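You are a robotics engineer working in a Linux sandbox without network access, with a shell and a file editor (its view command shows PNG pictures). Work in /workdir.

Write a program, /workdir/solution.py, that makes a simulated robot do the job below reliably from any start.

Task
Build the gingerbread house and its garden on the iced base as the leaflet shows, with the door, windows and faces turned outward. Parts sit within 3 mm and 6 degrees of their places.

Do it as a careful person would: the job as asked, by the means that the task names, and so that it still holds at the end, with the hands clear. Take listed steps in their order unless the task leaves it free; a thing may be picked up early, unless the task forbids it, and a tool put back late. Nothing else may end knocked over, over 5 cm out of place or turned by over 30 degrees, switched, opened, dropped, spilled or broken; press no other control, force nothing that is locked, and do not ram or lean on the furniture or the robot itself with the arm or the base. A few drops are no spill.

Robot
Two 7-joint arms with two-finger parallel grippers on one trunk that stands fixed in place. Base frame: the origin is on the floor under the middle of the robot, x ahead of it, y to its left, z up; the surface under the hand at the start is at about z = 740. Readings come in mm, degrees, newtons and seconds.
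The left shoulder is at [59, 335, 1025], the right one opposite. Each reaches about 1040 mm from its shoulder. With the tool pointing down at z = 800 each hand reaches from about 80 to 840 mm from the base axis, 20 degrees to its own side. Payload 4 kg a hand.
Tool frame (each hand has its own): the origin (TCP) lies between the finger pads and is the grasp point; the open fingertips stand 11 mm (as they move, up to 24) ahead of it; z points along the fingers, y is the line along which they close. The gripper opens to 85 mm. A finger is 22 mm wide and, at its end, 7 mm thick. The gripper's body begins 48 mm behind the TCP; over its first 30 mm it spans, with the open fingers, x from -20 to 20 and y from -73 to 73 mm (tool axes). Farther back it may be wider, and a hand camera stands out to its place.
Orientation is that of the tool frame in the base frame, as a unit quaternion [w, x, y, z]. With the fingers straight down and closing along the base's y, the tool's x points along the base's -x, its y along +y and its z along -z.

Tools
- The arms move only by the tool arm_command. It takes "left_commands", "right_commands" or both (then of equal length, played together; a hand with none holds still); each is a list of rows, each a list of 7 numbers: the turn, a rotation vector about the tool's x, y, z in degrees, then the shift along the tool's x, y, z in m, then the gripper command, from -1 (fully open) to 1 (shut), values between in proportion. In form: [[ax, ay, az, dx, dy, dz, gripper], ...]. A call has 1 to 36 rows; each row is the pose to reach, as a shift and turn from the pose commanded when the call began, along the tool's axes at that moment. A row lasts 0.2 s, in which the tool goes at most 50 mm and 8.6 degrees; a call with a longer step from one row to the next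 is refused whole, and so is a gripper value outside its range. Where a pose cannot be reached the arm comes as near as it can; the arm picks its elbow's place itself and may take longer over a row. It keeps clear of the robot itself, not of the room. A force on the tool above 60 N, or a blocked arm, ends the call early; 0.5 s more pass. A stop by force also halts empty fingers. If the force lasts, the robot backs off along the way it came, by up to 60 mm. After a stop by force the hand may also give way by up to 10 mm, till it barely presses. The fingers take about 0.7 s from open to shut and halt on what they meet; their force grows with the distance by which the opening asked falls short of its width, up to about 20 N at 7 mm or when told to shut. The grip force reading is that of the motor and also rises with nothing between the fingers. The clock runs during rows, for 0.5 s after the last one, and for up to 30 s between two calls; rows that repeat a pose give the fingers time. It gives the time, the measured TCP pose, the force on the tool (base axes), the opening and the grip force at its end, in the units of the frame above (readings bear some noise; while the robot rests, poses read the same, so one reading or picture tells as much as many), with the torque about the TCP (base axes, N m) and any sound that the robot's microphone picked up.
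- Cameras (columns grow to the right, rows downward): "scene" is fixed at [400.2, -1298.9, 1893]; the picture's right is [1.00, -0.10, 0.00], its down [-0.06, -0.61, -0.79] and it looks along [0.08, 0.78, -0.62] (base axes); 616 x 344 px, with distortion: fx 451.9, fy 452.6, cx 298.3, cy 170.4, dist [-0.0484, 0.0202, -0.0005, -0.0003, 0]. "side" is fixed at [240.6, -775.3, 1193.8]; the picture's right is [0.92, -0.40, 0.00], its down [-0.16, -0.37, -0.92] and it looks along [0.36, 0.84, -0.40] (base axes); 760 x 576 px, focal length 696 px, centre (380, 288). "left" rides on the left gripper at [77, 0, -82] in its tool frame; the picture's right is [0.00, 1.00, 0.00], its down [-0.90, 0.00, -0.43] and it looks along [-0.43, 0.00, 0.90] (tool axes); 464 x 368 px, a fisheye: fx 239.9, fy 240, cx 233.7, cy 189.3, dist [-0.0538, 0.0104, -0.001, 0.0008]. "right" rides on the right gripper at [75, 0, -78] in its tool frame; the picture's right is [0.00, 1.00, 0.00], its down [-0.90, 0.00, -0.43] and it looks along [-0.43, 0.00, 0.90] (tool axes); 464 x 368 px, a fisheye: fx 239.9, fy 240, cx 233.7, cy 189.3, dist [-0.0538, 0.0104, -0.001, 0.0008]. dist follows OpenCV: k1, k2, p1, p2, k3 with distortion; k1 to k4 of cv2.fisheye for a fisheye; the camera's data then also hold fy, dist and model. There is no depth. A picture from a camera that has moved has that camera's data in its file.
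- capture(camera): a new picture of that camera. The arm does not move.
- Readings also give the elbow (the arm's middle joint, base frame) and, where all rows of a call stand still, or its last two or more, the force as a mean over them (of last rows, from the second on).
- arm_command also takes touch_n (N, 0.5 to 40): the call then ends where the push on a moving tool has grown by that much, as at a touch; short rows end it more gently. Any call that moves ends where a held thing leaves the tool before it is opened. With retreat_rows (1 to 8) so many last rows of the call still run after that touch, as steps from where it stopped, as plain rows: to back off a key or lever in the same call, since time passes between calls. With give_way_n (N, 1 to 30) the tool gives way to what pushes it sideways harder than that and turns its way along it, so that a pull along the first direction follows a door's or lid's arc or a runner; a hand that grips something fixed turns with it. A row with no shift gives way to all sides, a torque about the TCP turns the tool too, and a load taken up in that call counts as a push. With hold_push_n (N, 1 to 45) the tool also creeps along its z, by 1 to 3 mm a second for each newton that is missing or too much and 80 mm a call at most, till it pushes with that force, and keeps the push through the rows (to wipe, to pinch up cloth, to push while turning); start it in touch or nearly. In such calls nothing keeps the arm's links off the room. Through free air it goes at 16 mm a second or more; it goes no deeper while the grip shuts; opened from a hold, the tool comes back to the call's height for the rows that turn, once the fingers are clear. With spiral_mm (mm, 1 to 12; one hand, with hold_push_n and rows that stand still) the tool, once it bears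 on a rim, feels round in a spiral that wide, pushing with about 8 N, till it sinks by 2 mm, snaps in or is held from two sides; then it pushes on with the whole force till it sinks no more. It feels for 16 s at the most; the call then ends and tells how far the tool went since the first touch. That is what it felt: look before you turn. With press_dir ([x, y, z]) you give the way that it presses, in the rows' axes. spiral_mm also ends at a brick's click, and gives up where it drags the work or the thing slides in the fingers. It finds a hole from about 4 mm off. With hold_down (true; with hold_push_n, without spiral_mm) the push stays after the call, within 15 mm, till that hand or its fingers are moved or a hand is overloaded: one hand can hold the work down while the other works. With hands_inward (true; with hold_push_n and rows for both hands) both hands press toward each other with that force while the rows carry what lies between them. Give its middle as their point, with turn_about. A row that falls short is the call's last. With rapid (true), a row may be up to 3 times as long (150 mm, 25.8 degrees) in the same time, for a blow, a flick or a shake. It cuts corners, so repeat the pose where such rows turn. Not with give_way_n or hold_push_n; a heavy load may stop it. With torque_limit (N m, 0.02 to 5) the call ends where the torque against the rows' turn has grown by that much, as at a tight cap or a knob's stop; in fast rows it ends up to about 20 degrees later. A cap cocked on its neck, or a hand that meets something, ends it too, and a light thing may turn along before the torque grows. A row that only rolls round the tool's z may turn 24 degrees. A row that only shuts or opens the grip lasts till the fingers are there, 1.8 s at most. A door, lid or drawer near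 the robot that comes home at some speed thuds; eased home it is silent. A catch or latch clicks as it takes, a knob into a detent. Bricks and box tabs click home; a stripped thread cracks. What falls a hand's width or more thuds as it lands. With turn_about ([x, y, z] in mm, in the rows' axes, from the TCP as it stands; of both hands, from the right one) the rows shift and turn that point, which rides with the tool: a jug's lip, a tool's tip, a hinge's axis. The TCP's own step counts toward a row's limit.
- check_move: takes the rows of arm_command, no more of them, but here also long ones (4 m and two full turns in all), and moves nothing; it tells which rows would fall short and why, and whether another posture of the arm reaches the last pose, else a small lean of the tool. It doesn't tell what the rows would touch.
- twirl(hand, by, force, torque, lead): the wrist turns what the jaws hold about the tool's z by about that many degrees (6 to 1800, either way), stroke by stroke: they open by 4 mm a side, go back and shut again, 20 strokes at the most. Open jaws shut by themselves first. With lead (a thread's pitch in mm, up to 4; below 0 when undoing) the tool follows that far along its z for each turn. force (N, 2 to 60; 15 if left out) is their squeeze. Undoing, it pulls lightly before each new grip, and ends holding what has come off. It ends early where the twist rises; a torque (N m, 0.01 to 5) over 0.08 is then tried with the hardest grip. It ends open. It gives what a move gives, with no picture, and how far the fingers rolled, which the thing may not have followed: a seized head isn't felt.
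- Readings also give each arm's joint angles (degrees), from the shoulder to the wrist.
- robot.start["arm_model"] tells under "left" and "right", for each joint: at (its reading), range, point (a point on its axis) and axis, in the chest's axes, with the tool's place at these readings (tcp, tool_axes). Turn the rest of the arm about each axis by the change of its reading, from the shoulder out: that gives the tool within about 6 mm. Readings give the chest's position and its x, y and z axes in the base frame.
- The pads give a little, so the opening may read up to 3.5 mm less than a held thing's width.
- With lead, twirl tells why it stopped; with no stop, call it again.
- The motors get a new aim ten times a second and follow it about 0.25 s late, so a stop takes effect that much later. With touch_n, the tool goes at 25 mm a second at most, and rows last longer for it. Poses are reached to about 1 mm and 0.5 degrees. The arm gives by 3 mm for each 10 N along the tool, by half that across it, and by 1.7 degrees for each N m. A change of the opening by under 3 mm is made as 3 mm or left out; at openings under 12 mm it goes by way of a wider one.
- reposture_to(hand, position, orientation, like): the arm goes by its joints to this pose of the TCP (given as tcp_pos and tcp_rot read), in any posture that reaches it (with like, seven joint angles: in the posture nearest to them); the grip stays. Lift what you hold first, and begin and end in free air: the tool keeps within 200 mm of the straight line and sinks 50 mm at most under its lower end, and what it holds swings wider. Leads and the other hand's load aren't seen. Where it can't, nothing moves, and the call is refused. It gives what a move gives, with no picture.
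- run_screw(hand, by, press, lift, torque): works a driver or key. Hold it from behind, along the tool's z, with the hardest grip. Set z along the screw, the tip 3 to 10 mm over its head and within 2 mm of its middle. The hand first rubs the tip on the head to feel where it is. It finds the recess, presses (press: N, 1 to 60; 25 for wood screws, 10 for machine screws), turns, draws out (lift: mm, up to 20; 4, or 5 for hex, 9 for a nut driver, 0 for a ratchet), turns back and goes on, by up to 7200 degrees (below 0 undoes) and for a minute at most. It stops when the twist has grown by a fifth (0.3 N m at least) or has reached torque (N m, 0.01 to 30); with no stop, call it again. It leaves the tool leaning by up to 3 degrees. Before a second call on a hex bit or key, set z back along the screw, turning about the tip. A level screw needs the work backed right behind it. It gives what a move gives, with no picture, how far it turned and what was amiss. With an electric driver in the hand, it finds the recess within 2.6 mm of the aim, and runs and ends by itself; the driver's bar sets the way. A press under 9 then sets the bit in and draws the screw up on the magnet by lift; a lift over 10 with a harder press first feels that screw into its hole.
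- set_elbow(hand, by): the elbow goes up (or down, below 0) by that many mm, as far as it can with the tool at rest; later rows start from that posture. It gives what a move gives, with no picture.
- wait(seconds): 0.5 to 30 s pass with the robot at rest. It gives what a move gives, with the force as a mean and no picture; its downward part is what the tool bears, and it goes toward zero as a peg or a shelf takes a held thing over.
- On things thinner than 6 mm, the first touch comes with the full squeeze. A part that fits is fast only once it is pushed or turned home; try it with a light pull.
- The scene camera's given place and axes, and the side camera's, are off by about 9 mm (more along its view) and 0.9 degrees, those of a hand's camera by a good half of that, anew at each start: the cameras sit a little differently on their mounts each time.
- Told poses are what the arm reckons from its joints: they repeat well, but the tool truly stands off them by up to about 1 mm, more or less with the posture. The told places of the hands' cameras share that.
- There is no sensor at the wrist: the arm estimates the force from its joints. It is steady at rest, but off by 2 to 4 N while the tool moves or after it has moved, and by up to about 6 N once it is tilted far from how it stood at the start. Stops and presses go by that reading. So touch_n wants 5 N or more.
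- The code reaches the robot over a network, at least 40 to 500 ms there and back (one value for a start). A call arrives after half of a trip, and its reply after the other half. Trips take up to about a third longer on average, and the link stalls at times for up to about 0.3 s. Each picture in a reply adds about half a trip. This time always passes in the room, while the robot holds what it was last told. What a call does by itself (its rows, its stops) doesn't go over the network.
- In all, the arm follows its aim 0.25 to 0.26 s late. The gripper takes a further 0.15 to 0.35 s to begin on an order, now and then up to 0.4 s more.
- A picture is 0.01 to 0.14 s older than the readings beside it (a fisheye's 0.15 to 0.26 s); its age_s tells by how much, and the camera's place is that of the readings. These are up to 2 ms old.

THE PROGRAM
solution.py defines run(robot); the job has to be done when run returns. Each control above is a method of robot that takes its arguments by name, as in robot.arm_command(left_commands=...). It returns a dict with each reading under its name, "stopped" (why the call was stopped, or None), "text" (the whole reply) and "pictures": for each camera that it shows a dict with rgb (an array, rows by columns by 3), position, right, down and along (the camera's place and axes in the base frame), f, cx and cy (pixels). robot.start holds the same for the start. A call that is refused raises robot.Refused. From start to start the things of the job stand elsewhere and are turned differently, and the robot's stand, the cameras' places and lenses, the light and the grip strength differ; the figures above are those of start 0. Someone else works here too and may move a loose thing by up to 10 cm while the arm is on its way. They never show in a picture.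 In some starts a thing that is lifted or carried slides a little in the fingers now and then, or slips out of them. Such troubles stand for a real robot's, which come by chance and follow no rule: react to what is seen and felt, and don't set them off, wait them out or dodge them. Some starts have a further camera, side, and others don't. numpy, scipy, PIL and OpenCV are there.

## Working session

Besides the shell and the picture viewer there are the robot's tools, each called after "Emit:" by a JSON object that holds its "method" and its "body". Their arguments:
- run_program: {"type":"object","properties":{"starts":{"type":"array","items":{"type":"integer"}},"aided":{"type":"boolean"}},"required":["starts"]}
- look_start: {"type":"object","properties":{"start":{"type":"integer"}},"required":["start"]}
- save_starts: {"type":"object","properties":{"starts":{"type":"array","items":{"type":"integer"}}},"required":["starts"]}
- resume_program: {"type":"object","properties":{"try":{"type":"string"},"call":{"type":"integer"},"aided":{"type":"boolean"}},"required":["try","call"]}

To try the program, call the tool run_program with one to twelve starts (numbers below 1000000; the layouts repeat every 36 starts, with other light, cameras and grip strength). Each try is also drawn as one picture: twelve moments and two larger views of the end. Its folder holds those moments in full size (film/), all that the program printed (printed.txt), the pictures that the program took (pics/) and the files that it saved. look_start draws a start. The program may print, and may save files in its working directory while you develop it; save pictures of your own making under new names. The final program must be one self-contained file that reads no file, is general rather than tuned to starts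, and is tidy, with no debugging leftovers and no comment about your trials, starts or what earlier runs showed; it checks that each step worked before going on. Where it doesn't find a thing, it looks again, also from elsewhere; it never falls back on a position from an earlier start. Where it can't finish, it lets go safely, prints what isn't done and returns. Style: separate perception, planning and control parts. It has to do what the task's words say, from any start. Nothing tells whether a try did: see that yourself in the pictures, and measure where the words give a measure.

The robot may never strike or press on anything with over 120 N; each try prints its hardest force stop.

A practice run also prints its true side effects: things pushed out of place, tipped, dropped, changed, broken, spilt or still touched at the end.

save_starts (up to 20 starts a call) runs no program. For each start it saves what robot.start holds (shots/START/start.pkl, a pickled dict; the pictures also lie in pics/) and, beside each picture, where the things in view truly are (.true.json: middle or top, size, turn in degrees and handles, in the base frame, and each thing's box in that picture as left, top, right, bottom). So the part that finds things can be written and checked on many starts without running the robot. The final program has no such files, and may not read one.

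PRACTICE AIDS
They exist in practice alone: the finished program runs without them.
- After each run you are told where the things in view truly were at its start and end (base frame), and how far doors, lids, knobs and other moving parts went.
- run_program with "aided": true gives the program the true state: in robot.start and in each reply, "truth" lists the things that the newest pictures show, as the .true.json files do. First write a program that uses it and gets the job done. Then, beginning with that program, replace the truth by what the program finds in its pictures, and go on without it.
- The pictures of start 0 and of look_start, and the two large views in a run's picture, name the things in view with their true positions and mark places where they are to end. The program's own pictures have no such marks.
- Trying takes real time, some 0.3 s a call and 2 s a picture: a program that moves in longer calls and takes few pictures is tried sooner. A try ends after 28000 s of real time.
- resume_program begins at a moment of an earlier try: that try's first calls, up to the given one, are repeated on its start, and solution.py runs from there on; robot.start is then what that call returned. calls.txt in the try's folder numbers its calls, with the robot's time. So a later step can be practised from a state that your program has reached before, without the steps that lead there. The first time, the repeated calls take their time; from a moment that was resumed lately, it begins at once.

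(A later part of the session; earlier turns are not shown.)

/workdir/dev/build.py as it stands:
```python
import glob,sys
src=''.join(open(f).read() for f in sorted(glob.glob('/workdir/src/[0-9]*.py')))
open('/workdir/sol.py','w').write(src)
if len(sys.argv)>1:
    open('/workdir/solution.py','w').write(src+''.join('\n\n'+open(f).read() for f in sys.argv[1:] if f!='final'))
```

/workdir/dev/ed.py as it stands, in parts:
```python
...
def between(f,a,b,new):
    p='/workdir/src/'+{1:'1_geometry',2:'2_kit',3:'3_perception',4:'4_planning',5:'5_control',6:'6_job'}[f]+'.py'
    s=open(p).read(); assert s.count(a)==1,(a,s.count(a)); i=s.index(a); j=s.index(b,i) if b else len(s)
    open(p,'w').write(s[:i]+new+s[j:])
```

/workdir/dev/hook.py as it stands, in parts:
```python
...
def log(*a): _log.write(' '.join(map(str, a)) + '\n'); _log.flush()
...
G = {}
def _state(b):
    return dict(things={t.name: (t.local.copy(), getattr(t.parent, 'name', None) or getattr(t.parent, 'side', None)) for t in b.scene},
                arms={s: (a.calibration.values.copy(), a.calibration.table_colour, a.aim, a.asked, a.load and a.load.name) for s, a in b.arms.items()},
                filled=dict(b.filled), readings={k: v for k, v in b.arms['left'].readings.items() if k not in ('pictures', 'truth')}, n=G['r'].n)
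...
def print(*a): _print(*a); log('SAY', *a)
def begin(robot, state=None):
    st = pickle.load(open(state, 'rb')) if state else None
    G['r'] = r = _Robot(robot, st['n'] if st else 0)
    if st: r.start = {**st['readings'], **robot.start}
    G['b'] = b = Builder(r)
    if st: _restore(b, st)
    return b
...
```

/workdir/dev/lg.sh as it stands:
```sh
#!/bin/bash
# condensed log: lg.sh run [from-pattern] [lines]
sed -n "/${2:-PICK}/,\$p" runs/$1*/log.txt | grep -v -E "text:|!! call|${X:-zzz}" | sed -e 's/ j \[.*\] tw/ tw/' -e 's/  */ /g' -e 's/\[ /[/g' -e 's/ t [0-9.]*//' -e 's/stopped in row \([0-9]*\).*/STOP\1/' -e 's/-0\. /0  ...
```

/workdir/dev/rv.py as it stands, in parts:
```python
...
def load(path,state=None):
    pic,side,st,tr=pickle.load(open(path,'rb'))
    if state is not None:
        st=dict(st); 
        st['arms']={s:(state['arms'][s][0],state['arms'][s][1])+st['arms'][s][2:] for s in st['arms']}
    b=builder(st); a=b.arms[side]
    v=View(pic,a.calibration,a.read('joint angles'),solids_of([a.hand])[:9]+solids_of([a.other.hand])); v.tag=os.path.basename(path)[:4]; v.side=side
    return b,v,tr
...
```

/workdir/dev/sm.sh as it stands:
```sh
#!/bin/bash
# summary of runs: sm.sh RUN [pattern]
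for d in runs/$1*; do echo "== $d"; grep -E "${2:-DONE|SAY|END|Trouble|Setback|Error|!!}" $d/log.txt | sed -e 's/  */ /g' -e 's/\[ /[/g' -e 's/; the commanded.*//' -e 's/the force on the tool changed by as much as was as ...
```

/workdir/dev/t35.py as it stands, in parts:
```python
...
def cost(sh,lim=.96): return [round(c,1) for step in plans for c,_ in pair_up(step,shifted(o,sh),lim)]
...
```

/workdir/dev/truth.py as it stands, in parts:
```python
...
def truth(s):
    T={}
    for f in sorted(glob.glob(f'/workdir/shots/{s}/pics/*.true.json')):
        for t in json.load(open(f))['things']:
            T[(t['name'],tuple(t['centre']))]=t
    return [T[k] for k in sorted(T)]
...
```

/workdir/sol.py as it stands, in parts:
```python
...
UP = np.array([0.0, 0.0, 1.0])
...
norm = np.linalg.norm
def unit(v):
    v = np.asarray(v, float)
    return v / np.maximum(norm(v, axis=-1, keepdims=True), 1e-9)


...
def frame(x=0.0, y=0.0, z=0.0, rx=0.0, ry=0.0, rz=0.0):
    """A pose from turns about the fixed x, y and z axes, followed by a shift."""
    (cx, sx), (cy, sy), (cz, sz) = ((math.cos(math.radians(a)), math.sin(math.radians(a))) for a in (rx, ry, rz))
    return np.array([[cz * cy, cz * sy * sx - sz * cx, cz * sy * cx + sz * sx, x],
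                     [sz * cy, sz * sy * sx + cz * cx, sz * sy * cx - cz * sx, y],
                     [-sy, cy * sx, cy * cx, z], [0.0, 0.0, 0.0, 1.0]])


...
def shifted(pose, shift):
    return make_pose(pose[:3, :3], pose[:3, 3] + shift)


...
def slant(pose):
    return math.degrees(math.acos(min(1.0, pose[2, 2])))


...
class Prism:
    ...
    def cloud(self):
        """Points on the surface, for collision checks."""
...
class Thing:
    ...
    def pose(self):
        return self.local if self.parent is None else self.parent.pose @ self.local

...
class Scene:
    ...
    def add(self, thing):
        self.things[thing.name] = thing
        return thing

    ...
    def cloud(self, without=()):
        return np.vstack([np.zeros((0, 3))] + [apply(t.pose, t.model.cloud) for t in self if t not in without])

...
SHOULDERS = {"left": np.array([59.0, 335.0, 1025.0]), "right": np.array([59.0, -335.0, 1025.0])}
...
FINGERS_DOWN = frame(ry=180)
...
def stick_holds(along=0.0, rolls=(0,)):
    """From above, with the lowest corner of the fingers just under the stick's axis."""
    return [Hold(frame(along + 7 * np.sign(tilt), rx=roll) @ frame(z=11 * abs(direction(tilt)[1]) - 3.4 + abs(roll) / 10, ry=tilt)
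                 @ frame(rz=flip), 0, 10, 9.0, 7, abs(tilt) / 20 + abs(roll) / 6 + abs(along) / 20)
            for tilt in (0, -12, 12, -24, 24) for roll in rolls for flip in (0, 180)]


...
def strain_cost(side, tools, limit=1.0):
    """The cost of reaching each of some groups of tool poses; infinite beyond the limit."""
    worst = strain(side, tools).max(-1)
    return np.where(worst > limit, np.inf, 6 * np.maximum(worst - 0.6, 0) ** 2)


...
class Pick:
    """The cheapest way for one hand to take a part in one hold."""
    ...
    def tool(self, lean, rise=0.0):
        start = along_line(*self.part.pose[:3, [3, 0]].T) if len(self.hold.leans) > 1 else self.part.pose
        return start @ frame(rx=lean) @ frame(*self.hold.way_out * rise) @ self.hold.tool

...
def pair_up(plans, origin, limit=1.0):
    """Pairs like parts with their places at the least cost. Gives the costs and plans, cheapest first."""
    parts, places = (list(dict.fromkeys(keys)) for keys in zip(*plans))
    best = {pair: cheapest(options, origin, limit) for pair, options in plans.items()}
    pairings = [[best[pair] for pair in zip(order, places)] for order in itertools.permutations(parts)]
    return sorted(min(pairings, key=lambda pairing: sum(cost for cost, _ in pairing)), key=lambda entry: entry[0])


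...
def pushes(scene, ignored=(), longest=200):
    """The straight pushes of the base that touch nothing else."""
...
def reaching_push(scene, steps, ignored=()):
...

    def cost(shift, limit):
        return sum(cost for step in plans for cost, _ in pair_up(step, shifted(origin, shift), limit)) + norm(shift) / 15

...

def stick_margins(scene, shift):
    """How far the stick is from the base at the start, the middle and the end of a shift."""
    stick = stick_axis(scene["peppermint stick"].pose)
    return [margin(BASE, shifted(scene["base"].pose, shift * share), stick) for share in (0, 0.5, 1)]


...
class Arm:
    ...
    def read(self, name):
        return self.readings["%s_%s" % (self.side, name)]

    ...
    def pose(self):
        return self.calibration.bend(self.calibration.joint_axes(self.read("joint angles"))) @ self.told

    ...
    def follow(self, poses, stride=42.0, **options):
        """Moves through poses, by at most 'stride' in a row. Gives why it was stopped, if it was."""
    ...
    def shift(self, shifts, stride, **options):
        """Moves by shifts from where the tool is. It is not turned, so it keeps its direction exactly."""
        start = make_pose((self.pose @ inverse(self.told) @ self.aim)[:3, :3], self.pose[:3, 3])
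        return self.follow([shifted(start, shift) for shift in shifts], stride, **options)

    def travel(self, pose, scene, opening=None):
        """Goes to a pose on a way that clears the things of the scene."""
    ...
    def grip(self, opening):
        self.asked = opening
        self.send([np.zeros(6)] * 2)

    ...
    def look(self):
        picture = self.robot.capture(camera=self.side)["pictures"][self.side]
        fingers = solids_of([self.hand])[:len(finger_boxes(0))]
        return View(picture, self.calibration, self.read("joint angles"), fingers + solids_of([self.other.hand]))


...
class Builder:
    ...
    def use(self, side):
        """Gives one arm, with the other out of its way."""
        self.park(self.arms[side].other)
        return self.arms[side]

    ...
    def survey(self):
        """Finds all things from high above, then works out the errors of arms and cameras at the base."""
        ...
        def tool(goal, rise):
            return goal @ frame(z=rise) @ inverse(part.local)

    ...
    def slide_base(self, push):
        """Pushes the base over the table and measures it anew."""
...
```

```bash
cd /workdir; cat > dev/ed8.py <<'E'
from dev.ed import sub, between
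sub(4,"6 * np.maximum(worst - 0.6, 0) ** 2)","6 * np.maximum(worst - 0.6, 0) ** 2 + 100 * np.maximum(worst - 0.95, 0))")
between(4,"    def cost(shift, limit):","def stick_margins(",'''    def cost(shift):
        return sum(cost for step in plans for cost, _ in pair_up(step, shifted(origin, shift), 0.99)) + norm(shift) / 15

    if (now := cost(np.zeros(3))) < 99:
        return None
    push = min(pushes(scene, ignored), key=lambda push: cost(push.shift), default=None)
    return push if push and cost(push.shift) < now - 50 else None


''')
E
python -m dev.ed8; python dev/build.py; (python -m dev.mock 25 11 13 27 9 5 > /tmp/m1.txt 2>&1 &) ; python -m dev.mock 26 35 28 31 23 29 > /tmp/m2.txt 2>&1; sleep 20; cat /tmp/m1.txt /tmp/m2.txt | cut -c1-250; V=1 python -m dev.mock 7 >/dev/null; grep -E "PICK|PUT|move" /tmp/mock/7/log.txt | head -12 | cut -c1-170
```

```text
25 filled 15 calls 199 pics 48 cpu 45 ['park', 'push left [-37. -75.] tilt 0 n0']
11 filled 15 calls 198 pics 48 cpu 43 ['park', 'push right [-72.  -4.] tilt 24 n0']
13 filled 15 calls 197 pics 48 cpu 52 ['park', 'push left [-24.  -3.] tilt 0 n0']
27 filled 15 calls 198 pics 48 cpu 58 ['park', 'push left [-55. -23.] tilt 12 n0']
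 9 filled 15 calls 195 pics 48 cpu 49 ['park', 'push left [ -6. -11.] tilt 0 n0']
 5 filled 15 calls 195 pics 47 cpu 34 ['park']
26 filled 15 calls 192 pics 48 cpu 49 ['park', 'push left [-29. -52.] tilt 0 n0']
35 filled 15 calls 194 pics 48 cpu 49 ['park', 'push left [-44. -19.] tilt 12 n0']
28 filled 15 calls 200 pics 48 cpu 45 ['park', 'push right [-140.   32.] tilt 24 n0']
31 filled 15 calls 194 pics 48 cpu 48 ['park', 'push left [-30. -38.] tilt 0 n0']
23 filled 15 calls 201 pics 48 cpu 39 ['park', 'push left [-65. -30.] tilt 24 n0']
29 filled 15 calls 186 pics 47 cpu 33 ['park']
PICK peppermint stick right call 0 cost 1.6 lean 0 hold [  0.  -0.  21.   0.  -0. 180.] cpu 9
  move 1 left [ 380.  620. 1090.] err [ 0. -0.  0.  0.  0. -0.] F [0.0, 0.0, 0.0] w 85.0 3.0 j [ 20  36 -21  50  12  95 140] tw 140 t 3.7 
  move 3 right [442. -16. 837.] err [-0.  0.  0.  0.  0.  0.] F [0.0, 0.0, 0.0] w 24.0 3.0 j [ 30  23  56  86 -19  81  73] tw -73 t 13.3 
  move 4 right [442. -16. 822.] err [-0.  0.  0.  0. -0. -0.] F [0.0, 0.0, 0.0] w 24.0 3.0 j [ 30  23  56  86 -19  81  72] tw -72 t 14.4 
  move 5 right [442. -16. 782.] err [ 0. -0.  0.  0. -0.  0.] F [0.0, 0.0, 0.0] w 24.0 3.0 j [ 30  23  56  86 -19  81  70] tw -70 t 17.7 
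  move 7 right [442. -16. 797.] err [-0.  0.  0.  0. -0.  0.] F [0.0, 0.0, 0.0] w 9.000000000000002 3.0 j [ 30  23  56  86 -19  81  71] tw -71 t 20.3 
PUT free spot call 7
  move 8 right [ 540.  -240.   796.5] err [0. 0. 0. 0. 0. 0.] F [0.0, 0.0, 0.0] w 9.000000000000002 3.0 j [ 30  23  56  86 -19  81  14] tw -14 t 23.6 
  move 9 right [ 540.  -240.   789.5] err [ 0.  0.  0.  0.  0. -0.] F [0.0, 0.0, 0.0] w 9.000000000000002 3.0 j [ 30  23  56  86 -19  81  13] tw -13 t 24.900000000000002 
  move 10 right [ 540.  -240.   766.5] err [ 0.  0.  0.  0.  0. -0.] F [0.0, 0.0, 0.0] w 9.000000000000002 3.0 j [ 30  23  56  86 -19  81  12] tw -12 t 27.800000000000004
  move 12 right [ 540.  -240.   816.5] err [ 0.  0.  0.  0.  0. -0.] F [0.0, 0.0, 0.0] w 17.0 3.0 j [ 30  23  56  86 -19  81  15] tw -15 t 30.800000000000004 
PICK door gable left call 12 cost 0.1 lean 0 hold [  0.    -0.   115.38   0.    -0.   180.  ] cpu 10
```

```bash
cd /workdir; cat > dev/m_x.py <<'E'
def tb(arm):
    arm.look(); log('TRUE',[(t['name'][:10],t['centre'],t['yaw'],t['tilt']) for t in G['r'].truth if 'iced' in t['name'] or 'stick' in t['name']])
def main(robot):
    b = begin(robot); b.survey()
    pickle.dump(_state(b), open('s%03d.pkl' % G['r'].n,'wb')); log('STATE', G['r'].n)
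    tb(b.arms['left'])
    down = unit(b.base.pose[:3,2]*(1,1,0)); log('down', down, slant(b.base.pose))
    p = max(pushes(b.scene,[b.stick]), key=lambda p: p.shift @ down)
    log('PUSH', p.side, p.shift, slant(p.tool@FINGERS_DOWN))
    b.slide_base(p)
    pickle.dump(_state(b), open('s%03d.pkl' % G['r'].n,'wb')); log('STATE', G['r'].n)
    tb(b.arms['left'])
E
python dev/build.py dev/hook.py dev/m_x.py && python -c "import solution"
```

```text
(no output)
```

Emit:
{"method": "run_program", "body": {"starts": [0,17,12], "aided": true}}

```text
start 0: the program ran to its end; ended at 166 s after 70 calls; force stops 0; side effects: none; picture: runs/041_start0/film.png
truly, at the start (base frame, mm): iced gingerbread base middle [510.0, 38.0, 755.0], turned 178.0 degrees; gingerbread wall middle [612.0, 354.0, 783.0], turned -87.0 degrees; gingerbread wall middle [660.0, 356.0, 783.0], turned -87.0 degrees; gingerbread door gable middle [708.0, 359.0, 813.0], turned -87.0 degrees; gingerbread window gable middle [756.0, 361.0, 813.0], turned -87.0 degrees; gingerbread fence middle [620.0, -184.0, 770.0], turned -93.0 degrees; gingerbread fence middle [614.0, -288.0, 770.0], turned -93.0 degrees; gingerbread man middle [686.0, -170.0, 787.0], turned -93.0 degrees; snowman cookie middle [682.0, -244.0, 781.0], turned -93.0 degrees; forked tree cookie middle [750.0, -191.0, 790.0], turned -93.0 degrees; pointed tree cookie middle [744.0, -295.0, 794.0], turned -93.0 degrees; gingerbread roof middle [371.0, 241.0, 753.0], turned 89.0 degrees; candy cane middle [658.0, -323.0, 784.0], turned -93.0 degrees; gingerbread roof middle [403.0, -272.0, 753.0], turned -164.0 degrees; candy cane middle [698.0, -325.0, 784.0], turned -93.0 degrees; wall cookie rack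 middle [684.0, 346.0, 749.0], turned -87.0 degrees
truly, at the end (base frame, mm): iced gingerbread base middle [603.0, -7.0, 754.0], turned 177.0 degrees; gingerbread wall middle [612.0, 354.0, 783.0], turned -87.0 degrees; gingerbread wall middle [660.0, 356.0, 783.0], turned -87.0 degrees; gingerbread door gable middle [708.0, 359.0, 813.0], turned -87.0 degrees; gingerbread window gable middle [756.0, 361.0, 813.0], turned -87.0 degrees; gingerbread fence middle [620.0, -184.0, 770.0], turned -93.0 degrees; gingerbread fence middle [614.0, -288.0, 770.0], turned -93.0 degrees; gingerbread man middle [686.0, -170.0, 787.0], turned -93.0 degrees; snowman cookie middle [682.0, -244.0, 781.0], turned -93.0 degrees; forked tree cookie middle [750.0, -191.0, 790.0], turned -93.0 degrees; pointed tree cookie middle [744.0, -295.0, 794.0], turned -93.0 degrees; gingerbread roof middle [371.0, 241.0, 753.0], turned 89.0 degrees; candy cane middle [658.0, -323.0, 784.0], turned -93.0 degrees; gingerbread roof middle [403.0, -272.0, 753.0], turned -164.0 degrees; candy cane middle [698.0, -325.0, 784.0], turned -93.0 degrees; garden cookie rack middle [682.0, -239.0, 749.0], turned -93.0 degrees

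start 17: the program ran to its end; ended at 159 s after 63 calls; force stops 0; side effects: none; picture: runs/041_start17/film.png
truly, at the start (base frame, mm): iced gingerbread base middle [455.0, 25.0, 755.0], turned 167.0 degrees; gingerbread wall middle [620.0, 383.0, 783.0], turned -88.0 degrees; gingerbread wall middle [668.0, 385.0, 783.0], turned -88.0 degrees; gingerbread door gable middle [716.0, 387.0, 813.0], turned -88.0 degrees; gingerbread window gable middle [764.0, 389.0, 813.0], turned -88.0 degrees; gingerbread fence middle [642.0, -264.0, 770.0], turned -74.0 degrees; gingerbread fence middle [670.0, -364.0, 770.0], turned -74.0 degrees; gingerbread man middle [699.0, -229.0, 787.0], turned -74.0 degrees; snowman cookie middle [720.0, -301.0, 781.0], turned -74.0 degrees; forked tree cookie middle [767.0, -229.0, 790.0], turned -74.0 degrees; pointed tree cookie middle [795.0, -329.0, 794.0], turned -74.0 degrees; gingerbread roof middle [482.0, 385.0, 753.0], turned -121.0 degrees; candy cane middle [722.0, -383.0, 784.0], turned -74.0 degrees; gingerbread roof middle [402.0, -226.0, 753.0], turned -80.0 degrees; candy cane middle [761.0, -372.0, 784.0], turned -74.0 degrees
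truly, at the end (base frame, mm): iced gingerbread base middle [538.0, -37.0, 754.0], turned 166.0 degrees; gingerbread wall middle [620.0, 383.0, 783.0], turned -88.0 degrees; gingerbread wall middle [668.0, 385.0, 783.0], turned -88.0 degrees; gingerbread door gable middle [716.0, 387.0, 813.0], turned -88.0 degrees; gingerbread window gable middle [764.0, 389.0, 813.0], turned -88.0 degrees; gingerbread fence middle [642.0, -264.0, 770.0], turned -74.0 degrees; gingerbread fence middle [670.0, -364.0, 770.0], turned -74.0 degrees; gingerbread man middle [699.0, -229.0, 787.0], turned -74.0 degrees; snowman cookie middle [720.0, -301.0, 781.0], turned -74.0 degrees; forked tree cookie middle [767.0, -229.0, 790.0], turned -74.0 degrees; pointed tree cookie middle [795.0, -329.0, 794.0], turned -74.0 degrees; gingerbread roof middle [482.0, 385.0, 753.0], turned -121.0 degrees; candy cane middle [722.0, -383.0, 784.0], turned -74.0 degrees; gingerbread roof middle [402.0, -226.0, 753.0], turned -80.0 degrees; candy cane middle [761.0, -372.0, 784.0], turned -74.0 degrees; candle holder middle [547.0, -595.0, 766.0], turned -90.0 degrees

start 12: the program ran to its end; ended at 151 s after 64 calls; force stops 0; side effects: none; picture: runs/041_start12/film.png
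truly, at the start (base frame, mm): iced gingerbread base middle [554.0, 72.0, 756.0], turned -99.0 degrees; gingerbread wall middle [598.0, 386.0, 783.0], turned -92.0 degrees; gingerbread wall middle [646.0, 384.0, 783.0], turned -92.0 degrees; gingerbread door gable middle [694.0, 382.0, 813.0], turned -92.0 degrees; gingerbread window gable middle [742.0, 380.0, 813.0], turned -92.0 degrees; gingerbread fence middle [618.0, -201.0, 770.0], turned -83.0 degrees; gingerbread fence middle [631.0, -304.0, 770.0], turned -83.0 degrees; gingerbread man middle [680.0, -175.0, 787.0], turned -83.0 degrees; snowman cookie middle [689.0, -249.0, 781.0], turned -83.0 degrees; forked tree cookie middle [747.0, -185.0, 790.0], turned -83.0 degrees; pointed tree cookie middle [760.0, -288.0, 794.0], turned -83.0 degrees; gingerbread roof middle [434.0, 357.0, 753.0], turned -101.0 degrees; candy cane middle [679.0, -331.0, 784.0], turned -83.0 degrees; gingerbread roof middle [417.0, -205.0, 753.0], turned -88.0 degrees; candy cane middle [719.0, -326.0, 784.0], turned -83.0 degrees; garden cookie rack middle [689.0, -244.0, 749.0], turned -83.0 degrees
truly, at the end (base frame, mm): iced gingerbread base middle [435.0, 133.0, 754.0], turned -100.0 degrees; gingerbread wall middle [598.0, 386.0, 783.0], turned -92.0 degrees; gingerbread wall middle [646.0, 384.0, 783.0], turned -92.0 degrees; gingerbread door gable middle [694.0, 382.0, 813.0], turned -92.0 degrees; gingerbread window gable middle [742.0, 380.0, 813.0], turned -92.0 degrees; gingerbread fence middle [618.0, -201.0, 770.0], turned -83.0 degrees; gingerbread fence middle [631.0, -304.0, 770.0], turned -83.0 degrees; gingerbread man middle [680.0, -175.0, 787.0], turned -83.0 degrees; snowman cookie middle [689.0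, -249.0, 781.0], turned -83.0 degrees; forked tree cookie middle [747.0, -185.0, 790.0], turned -83.0 degrees; pointed tree cookie middle [760.0, -288.0, 794.0], turned -83.0 degrees; gingerbread roof middle [434.0, 357.0, 753.0], turned -101.0 degrees; candy cane middle [679.0, -331.0, 784.0], turned -83.0 degrees; gingerbread roof middle [417.0, -205.0, 753.0], turned -88.0 degrees; candy cane middle [719.0, -326.0, 784.0], turned -83.0 degrees; peppermint stick middle [549.0, 71.0, 745.0], turned 102.0 degrees
```

```bash
cd /workdir; W=200 dev/sm.sh 041 "TRUE|down|PUSH|STATE|cal |stick|SAY|Error|!!" | cut -c1-210; python - <<'E'
import glob,json,collections
seen=collections.defaultdict(set)
for f in glob.glob('/workdir/shots/*/pics/*.true.json')+glob.glob('/workdir/shots/*/*.true.json'):
    d=json.load(open(f)); d=d if isinstance(d,list) else d.get('things',d)
    for t in d:
        n=t['name']
        if not any(k in n for k in ('ginger','cookie','cane','stick','leaflet')): seen[f.split('/')[3]].add((n,tuple(map(int,t.get('centre',t.get('middle',[0])))),tuple(map(int,t.get('size',[0])))))
for k in sorted(seen,key=int): print(k,seen[k])
E
```

```text
== runs/041_start0
 cal False [0.96 0.98 0.97 0.92 0.98 0.95 0.97 0.95 0.93 0.97 0.54 0.66] [508.84 38.45 763.02] 177.8 3.78 
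 stick None
STATE 31
TRUE [('iced ginge', [510.0, 38.0, 755.0], 178.0, 4)]
down [-0.02 -1. 0. ] 3.7833241001536533
PUSH right [94.28 -52.68 0. ] 0.0
 cal False [0.97 0.96 0.99 0.95 0.98 0.94 0.97 0.95 0.84 0.95 0.34 0.62] [601.81 -7.33 760.6 ] 177.26 3.06 
 stick None
STATE 69
TRUE [('iced ginge', [603.0, -7.0, 754.0], 177.0, 3)]
== runs/041_start12
 cal False [0.87 0.81 0.89 0.8 0.92 0.93 0.97 0.94 0.93 0.93 0.44 0.08] [551.06 72.52 762.78] -98.82 2.66 
 stick None
STATE 29
TRUE [('iced ginge', [554.0, 72.0, 756.0], -99.0, 3)]
down [-0.14 0.99 0. ] 2.660547325435141
PUSH left [-117.8 59.55 0. ] 0.0
 cal False [0.91 0.92 0.89 0.85 0.94 0.92 0.96 0.96 0.92 0.93 0.74 0.07] [433.94 133.83 760.82] -99.84 3.36 
 stick None
STATE 63
TRUE [('iced ginge', [435.0, 133.0, 754.0], -100.0, 3), ('peppermint', [549.0, 71.0, 745.0], 102.0, 23)]
== runs/041_start17
 cal False [0.94 0.96 0.96 0.92 0.97 0.89 1. 0.96 0.94 0.97 0.7 0.66] [455.71 24.3 762.2 ] 166.87 3.48 
 stick None
STATE 26
TRUE [('iced ginge', [455.0, 25.0, 755.0], 167.0, 4)]
down [-0.23 -0.97 0. ] 3.4776206863991694
PUSH right [82.57 -69.61 0. ] 0.0
 cal False [0.95 0.97 0.96 0.93 0.95 0.96 0.98 0.96 0.94 0.97 0.54 0.64] [538.31 -37.55 761.73] 166.37 3.23 
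 stick None
STATE 62
TRUE [('iced ginge', [538.0, -37.0, 754.0], 166.0, 3)]
```

```bash
cd /workdir; python - <<'E'
from PIL import Image
import glob
ims=[]
for s in (0,17,12):
    f=sorted(glob.glob(f'runs/041_start{s}/pics/*.png'))
    ims+= [Image.open(f[-1]).convert('RGB'),Image.open(f[-6]).convert('RGB')]
W=Image.new('RGB',(464*3,368*2))
for k,i in enumerate(ims): W.paste(i,(k//2*464,k%2*368))
W.save('v/a.png')
E
```

```text
(no output)
```

View /workdir/v/a.png

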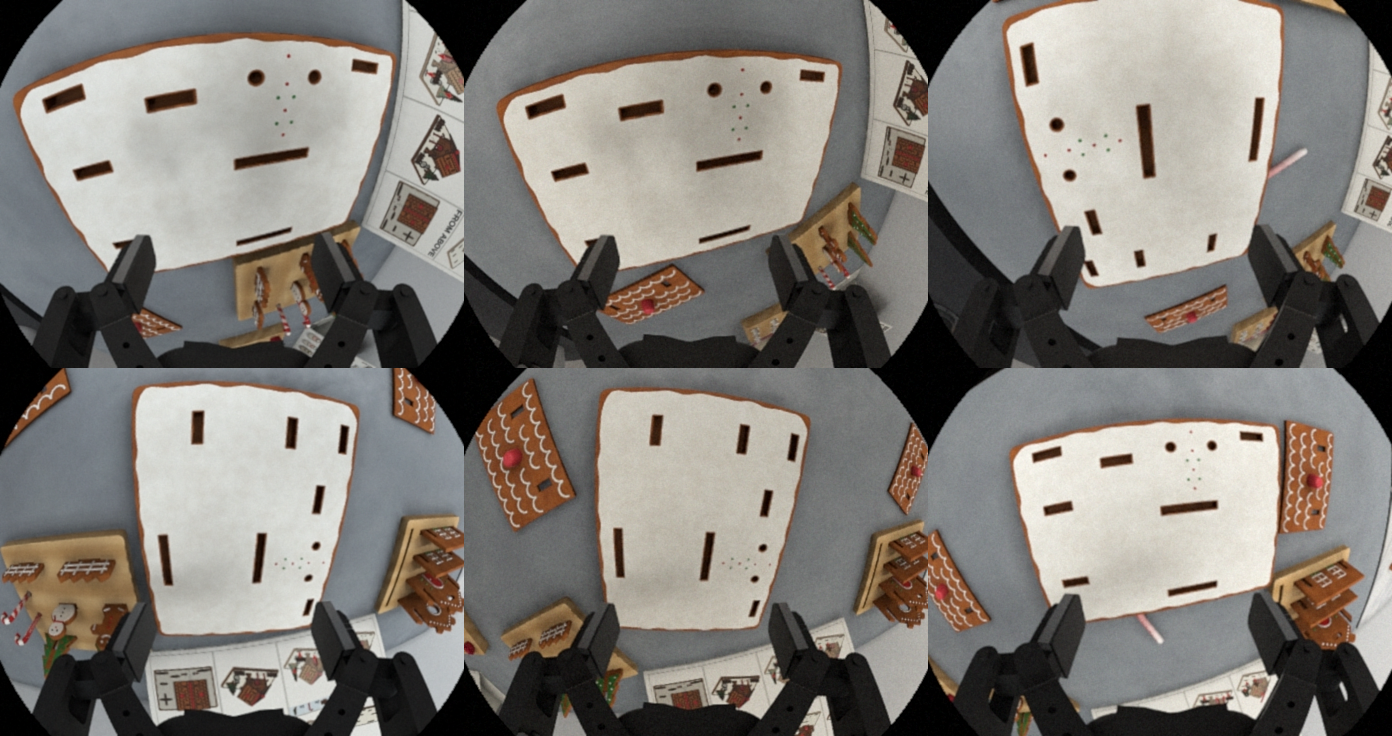

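```bash
cd /workdir; cat > dev/body.txt <<'E'
def tb(arm):
    arm.look(); log('TRUE',[(t['name'][:10],t['centre'],t['yaw'],t['tilt']) for t in G['r'].truth if 'iced' in t['name'] or 'stick' in t['name']])
def main(robot):
    b = begin(robot, '/workdir/runs/041_start12/s063.pkl')
    arm=b.arms['left']; tb(arm)
    t=[t for t in G['r'].truth if 'stick' in t['name']][0]
    b.stick.local=frame(*t['centre'],rz=t['yaw']-90)
    pk=min((Pick(s,b.stick,h,b.scene.cloud(without=[b.stick])) for s in SHOULDERS for h in stick_holds(60)),key=lambda p:p.cost)
    arm=b.use(pk.side); log(pk.side,pk.cost)
    arm.travel(pk.tool(0,55),b.scene,24.0); tb(arm)
    arm.follow([pk.tool(0,15),pk.tool(0,0)],3.5,touch_n=7)
    for w in (9,8,7,6):
        arm.grip(w)
        if arm.read('finger_force')>7: break
        arm.grip(20)
    if arm.asked==20: arm.grip(6)
    for k in range(3):
        arm.shift([b.stick.pose[:3,0]*40],5); tb(arm)
    arm.shift([UP*5],5)
    for w in (5,4,3,2,0):
        arm.grip(20); arm.grip(w)
    tb(arm); arm.grip(24); arm.shift([UP*40],5); tb(arm)
E
python dev/build.py dev/hook.py dev/body.txt && python -c "import solution"
```

```text
(no output)
```

Emit:
{"method": "resume_program", "body": {"try": "runs/041_start12", "call": 63, "aided": true}}

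```text
start 12: the program ran to its end; ended at 184 s after 30 calls; force stops 0; side effects: none; picture: runs/042_start12/film.png
truly, at the start (base frame, mm): iced gingerbread base middle [554.0, 72.0, 756.0], turned -99.0 degrees; gingerbread wall middle [598.0, 386.0, 783.0], turned -92.0 degrees; gingerbread wall middle [646.0, 384.0, 783.0], turned -92.0 degrees; gingerbread door gable middle [694.0, 382.0, 813.0], turned -92.0 degrees; gingerbread window gable middle [742.0, 380.0, 813.0], turned -92.0 degrees; gingerbread fence middle [618.0, -201.0, 770.0], turned -83.0 degrees; gingerbread fence middle [631.0, -304.0, 770.0], turned -83.0 degrees; gingerbread man middle [680.0, -175.0, 787.0], turned -83.0 degrees; snowman cookie middle [689.0, -249.0, 781.0], turned -83.0 degrees; forked tree cookie middle [747.0, -185.0, 790.0], turned -83.0 degrees; pointed tree cookie middle [760.0, -288.0, 794.0], turned -83.0 degrees; gingerbread roof middle [434.0, 357.0, 753.0], turned -101.0 degrees; candy cane middle [679.0, -331.0, 784.0], turned -83.0 degrees; gingerbread roof middle [417.0, -205.0, 753.0], turned -88.0 degrees; candy cane middle [719.0, -326.0, 784.0], turned -83.0 degrees; garden cookie rack middle [689.0, -244.0, 749.0], turned -83.0 degrees
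truly, at the end (base frame, mm): iced gingerbread base middle [515.0, 121.0, 754.0], turned -77.0 degrees; gingerbread wall middle [604.0, 402.0, 783.0], turned -95.0 degrees; gingerbread wall middle [652.0, 397.0, 783.0], turned -96.0 degrees; gingerbread door gable middle [699.0, 393.0, 813.0], turned -96.0 degrees; gingerbread window gable middle [747.0, 388.0, 813.0], turned -96.0 degrees; gingerbread fence middle [618.0, -201.0, 770.0], turned -83.0 degrees; gingerbread fence middle [631.0, -304.0, 770.0], turned -83.0 degrees; gingerbread man middle [680.0, -175.0, 787.0], turned -83.0 degrees; snowman cookie middle [689.0, -249.0, 781.0], turned -83.0 degrees; forked tree cookie middle [747.0, -185.0, 790.0], turned -83.0 degrees; pointed tree cookie middle [760.0, -288.0, 794.0], turned -83.0 degrees; gingerbread roof middle [434.0, 357.0, 753.0], turned -101.0 degrees; candy cane middle [679.0, -331.0, 784.0], turned -83.0 degrees; gingerbread roof middle [417.0, -205.0, 753.0], turned -88.0 degrees; candy cane middle [719.0, -326.0, 784.0], turned -83.0 degrees; peppermint stick middle [660.0, 89.0, 745.0], turned 104.0 degrees
```

```bash
cd /workdir; X=look W=170 dev/lg.sh 042 TRUE 60
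```

```text
TRUE [('iced ginge', [435.0, 133.0, 754.0], -100.0, 3), ('peppermint', [549.0, 71.0, 745.0], 102.0, 23)]
left 4.593708498984756
 move 65 left [607.69 83.47 821. ] err [0.72 -0.05 -0.29 0.06 -0.12 -0.02] F [0.3, -0.1, 0.4] w 24.0 0.0 tw -48 
TRUE [('iced ginge', [435.0, 133.0, 754.0], -100.0, 3), ('peppermint', [549.0, 71.0, 745.0], 102.0, 23)]
 move 67 left [607.69 83.47 766. ] err [0.03 -0.25 -0.41 0.05 0 -0.03] F [0.3, 0.3, 0.0] w 23.5 0.0 tw -50 
 grip 68 left 9 10.1 1.0
 grip 69 left 20 19.9 0.1
 grip 70 left 8 9.6 4.6
 grip 71 left 20 19.9 0.1
 grip 72 left 7 9.6 8.6
 move 73 left [646.9 91.65 766.81] err [-2.66 1.54 -0.07 -0.14 -0.48 -0.14] F [-5.0, -2.5, 0.0] w 9.6 8.6 tw -45 
TRUE [('iced ginge', [462.0, 133.0, 754.0], -93.0, 3), ('peppermint', [585.0, 77.0, 745.0], 103.0, 26)]
 move 75 left [683.74 97.91 766.88] err [-2.6 1.75 0.34 -0.21 -0.35 -0.21] F [-4.9, -1.6, 0.3] w 10.1 8.5 tw -41 
TRUE [('iced ginge', [488.0, 127.0, 754.0], -86.0, 3), ('peppermint', [622.0, 82.0, 745.0], 104.0, 28)]
 move 77 left [720.69 103.97 766.55] err [-1.52 1.07 0.14 -0.15 -0.24 -0.26] F [-4.6, -1.6, 0.0] w 10.1 8.6 tw -37 
TRUE [('iced ginge', [515.0, 121.0, 754.0], -77.0, 3), ('peppermint', [659.0, 89.0, 745.0], 104.0, 28)]
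 move 79 left [719.43 102.6 771.42] err [0.56 0.22 1.1 0.1 0.08 -0.18] F [-2.7, -1.5, -0.8] w 10.1 8.6 tw -37 
 grip 80 left 20 19.9 0.0
 grip 81 left 5 5.3 0.8
 grip 82 left 20 19.9 0.1
 grip 83 left 4 3.6 2.5
 grip 84 left 20 19.9 0.0
 grip 85 left 3 0.0 4.8
 grip 86 left 20 19.9 0.0
 grip 87 left 2 0.0 4.2
 grip 88 left 20 19.9 0.0
 grip 89 left 0 0.0 25.9
TRUE [('iced ginge', [515.0, 121.0, 754.0], -77.0, 3), ('peppermint', [660.0, 90.0, 745.0], 104.0, 27)]
 grip 91 left 24 24.0 0.1
 move 92 left [721.62 104.51 811.32] err [2.21 -1.07 -0.81 -0.1 0.5 0.22] F [0.2, 0.0, -0.1] w 24.0 0.0 tw -36 
TRUE [('iced ginge', [515.0, 121.0, 754.0], -77.0, 3), ('peppermint', [660.0, 89.0, 745.0], 104.0, 29)]
END sim 183.7 pics 7 cpu 1
```

```bash
cd /workdir; cat dev/truth.py; python - <<'E'
from dev.tp import *
import glob,pickle,collections
seen=collections.defaultdict(dict)
for s in range(36):
    for t in truth(s):
        if not any(k in t['name'] for k in ('gingerbread','cookie','cane','stick')): seen[s][t['name']]=(np.round(t.get('centre',t.get('top',0))).astype(int).tolist(),np.round(t.get('size',0)).astype(int).tolist())
for k in sorted(seen): print(k,' '.join('%s%s%s'%(n[:12],*v) for n,v in seen[k].items()).replace(', ',','))
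E
```

```text
import json,glob,pickle
import numpy as np
def truth(s):
    T={}
    for f in sorted(glob.glob(f'/workdir/shots/{s}/pics/*.true.json')):
        for t in json.load(open(f))['things']:
            T[(t['name'],tuple(t['centre']))]=t
    return [T[k] for k in sorted(T)]
def named(T,n): return [t for t in T if n in t['name']]
```

```bash
cd /workdir; python - <<'E'
from PIL import Image
import glob
W=Image.new('RGB',(616*3,344*2))
for k,s in enumerate((17,0,12,25,28,9)):
    W.paste(Image.open(glob.glob(f'shots/{s}/pics/*scene.png')[0]).convert('RGB'),(k%3*616,k//3*344))
W.save('v/a.png')
E
grep -h -o -E "; [a-z ]+ (middle|top) \[[^]]*\]" runs/*/*.txt 2>/dev/null | grep -v -E "ginger|cookie|cane|stick" | sort | uniq | head
```

```text
(no output)
```

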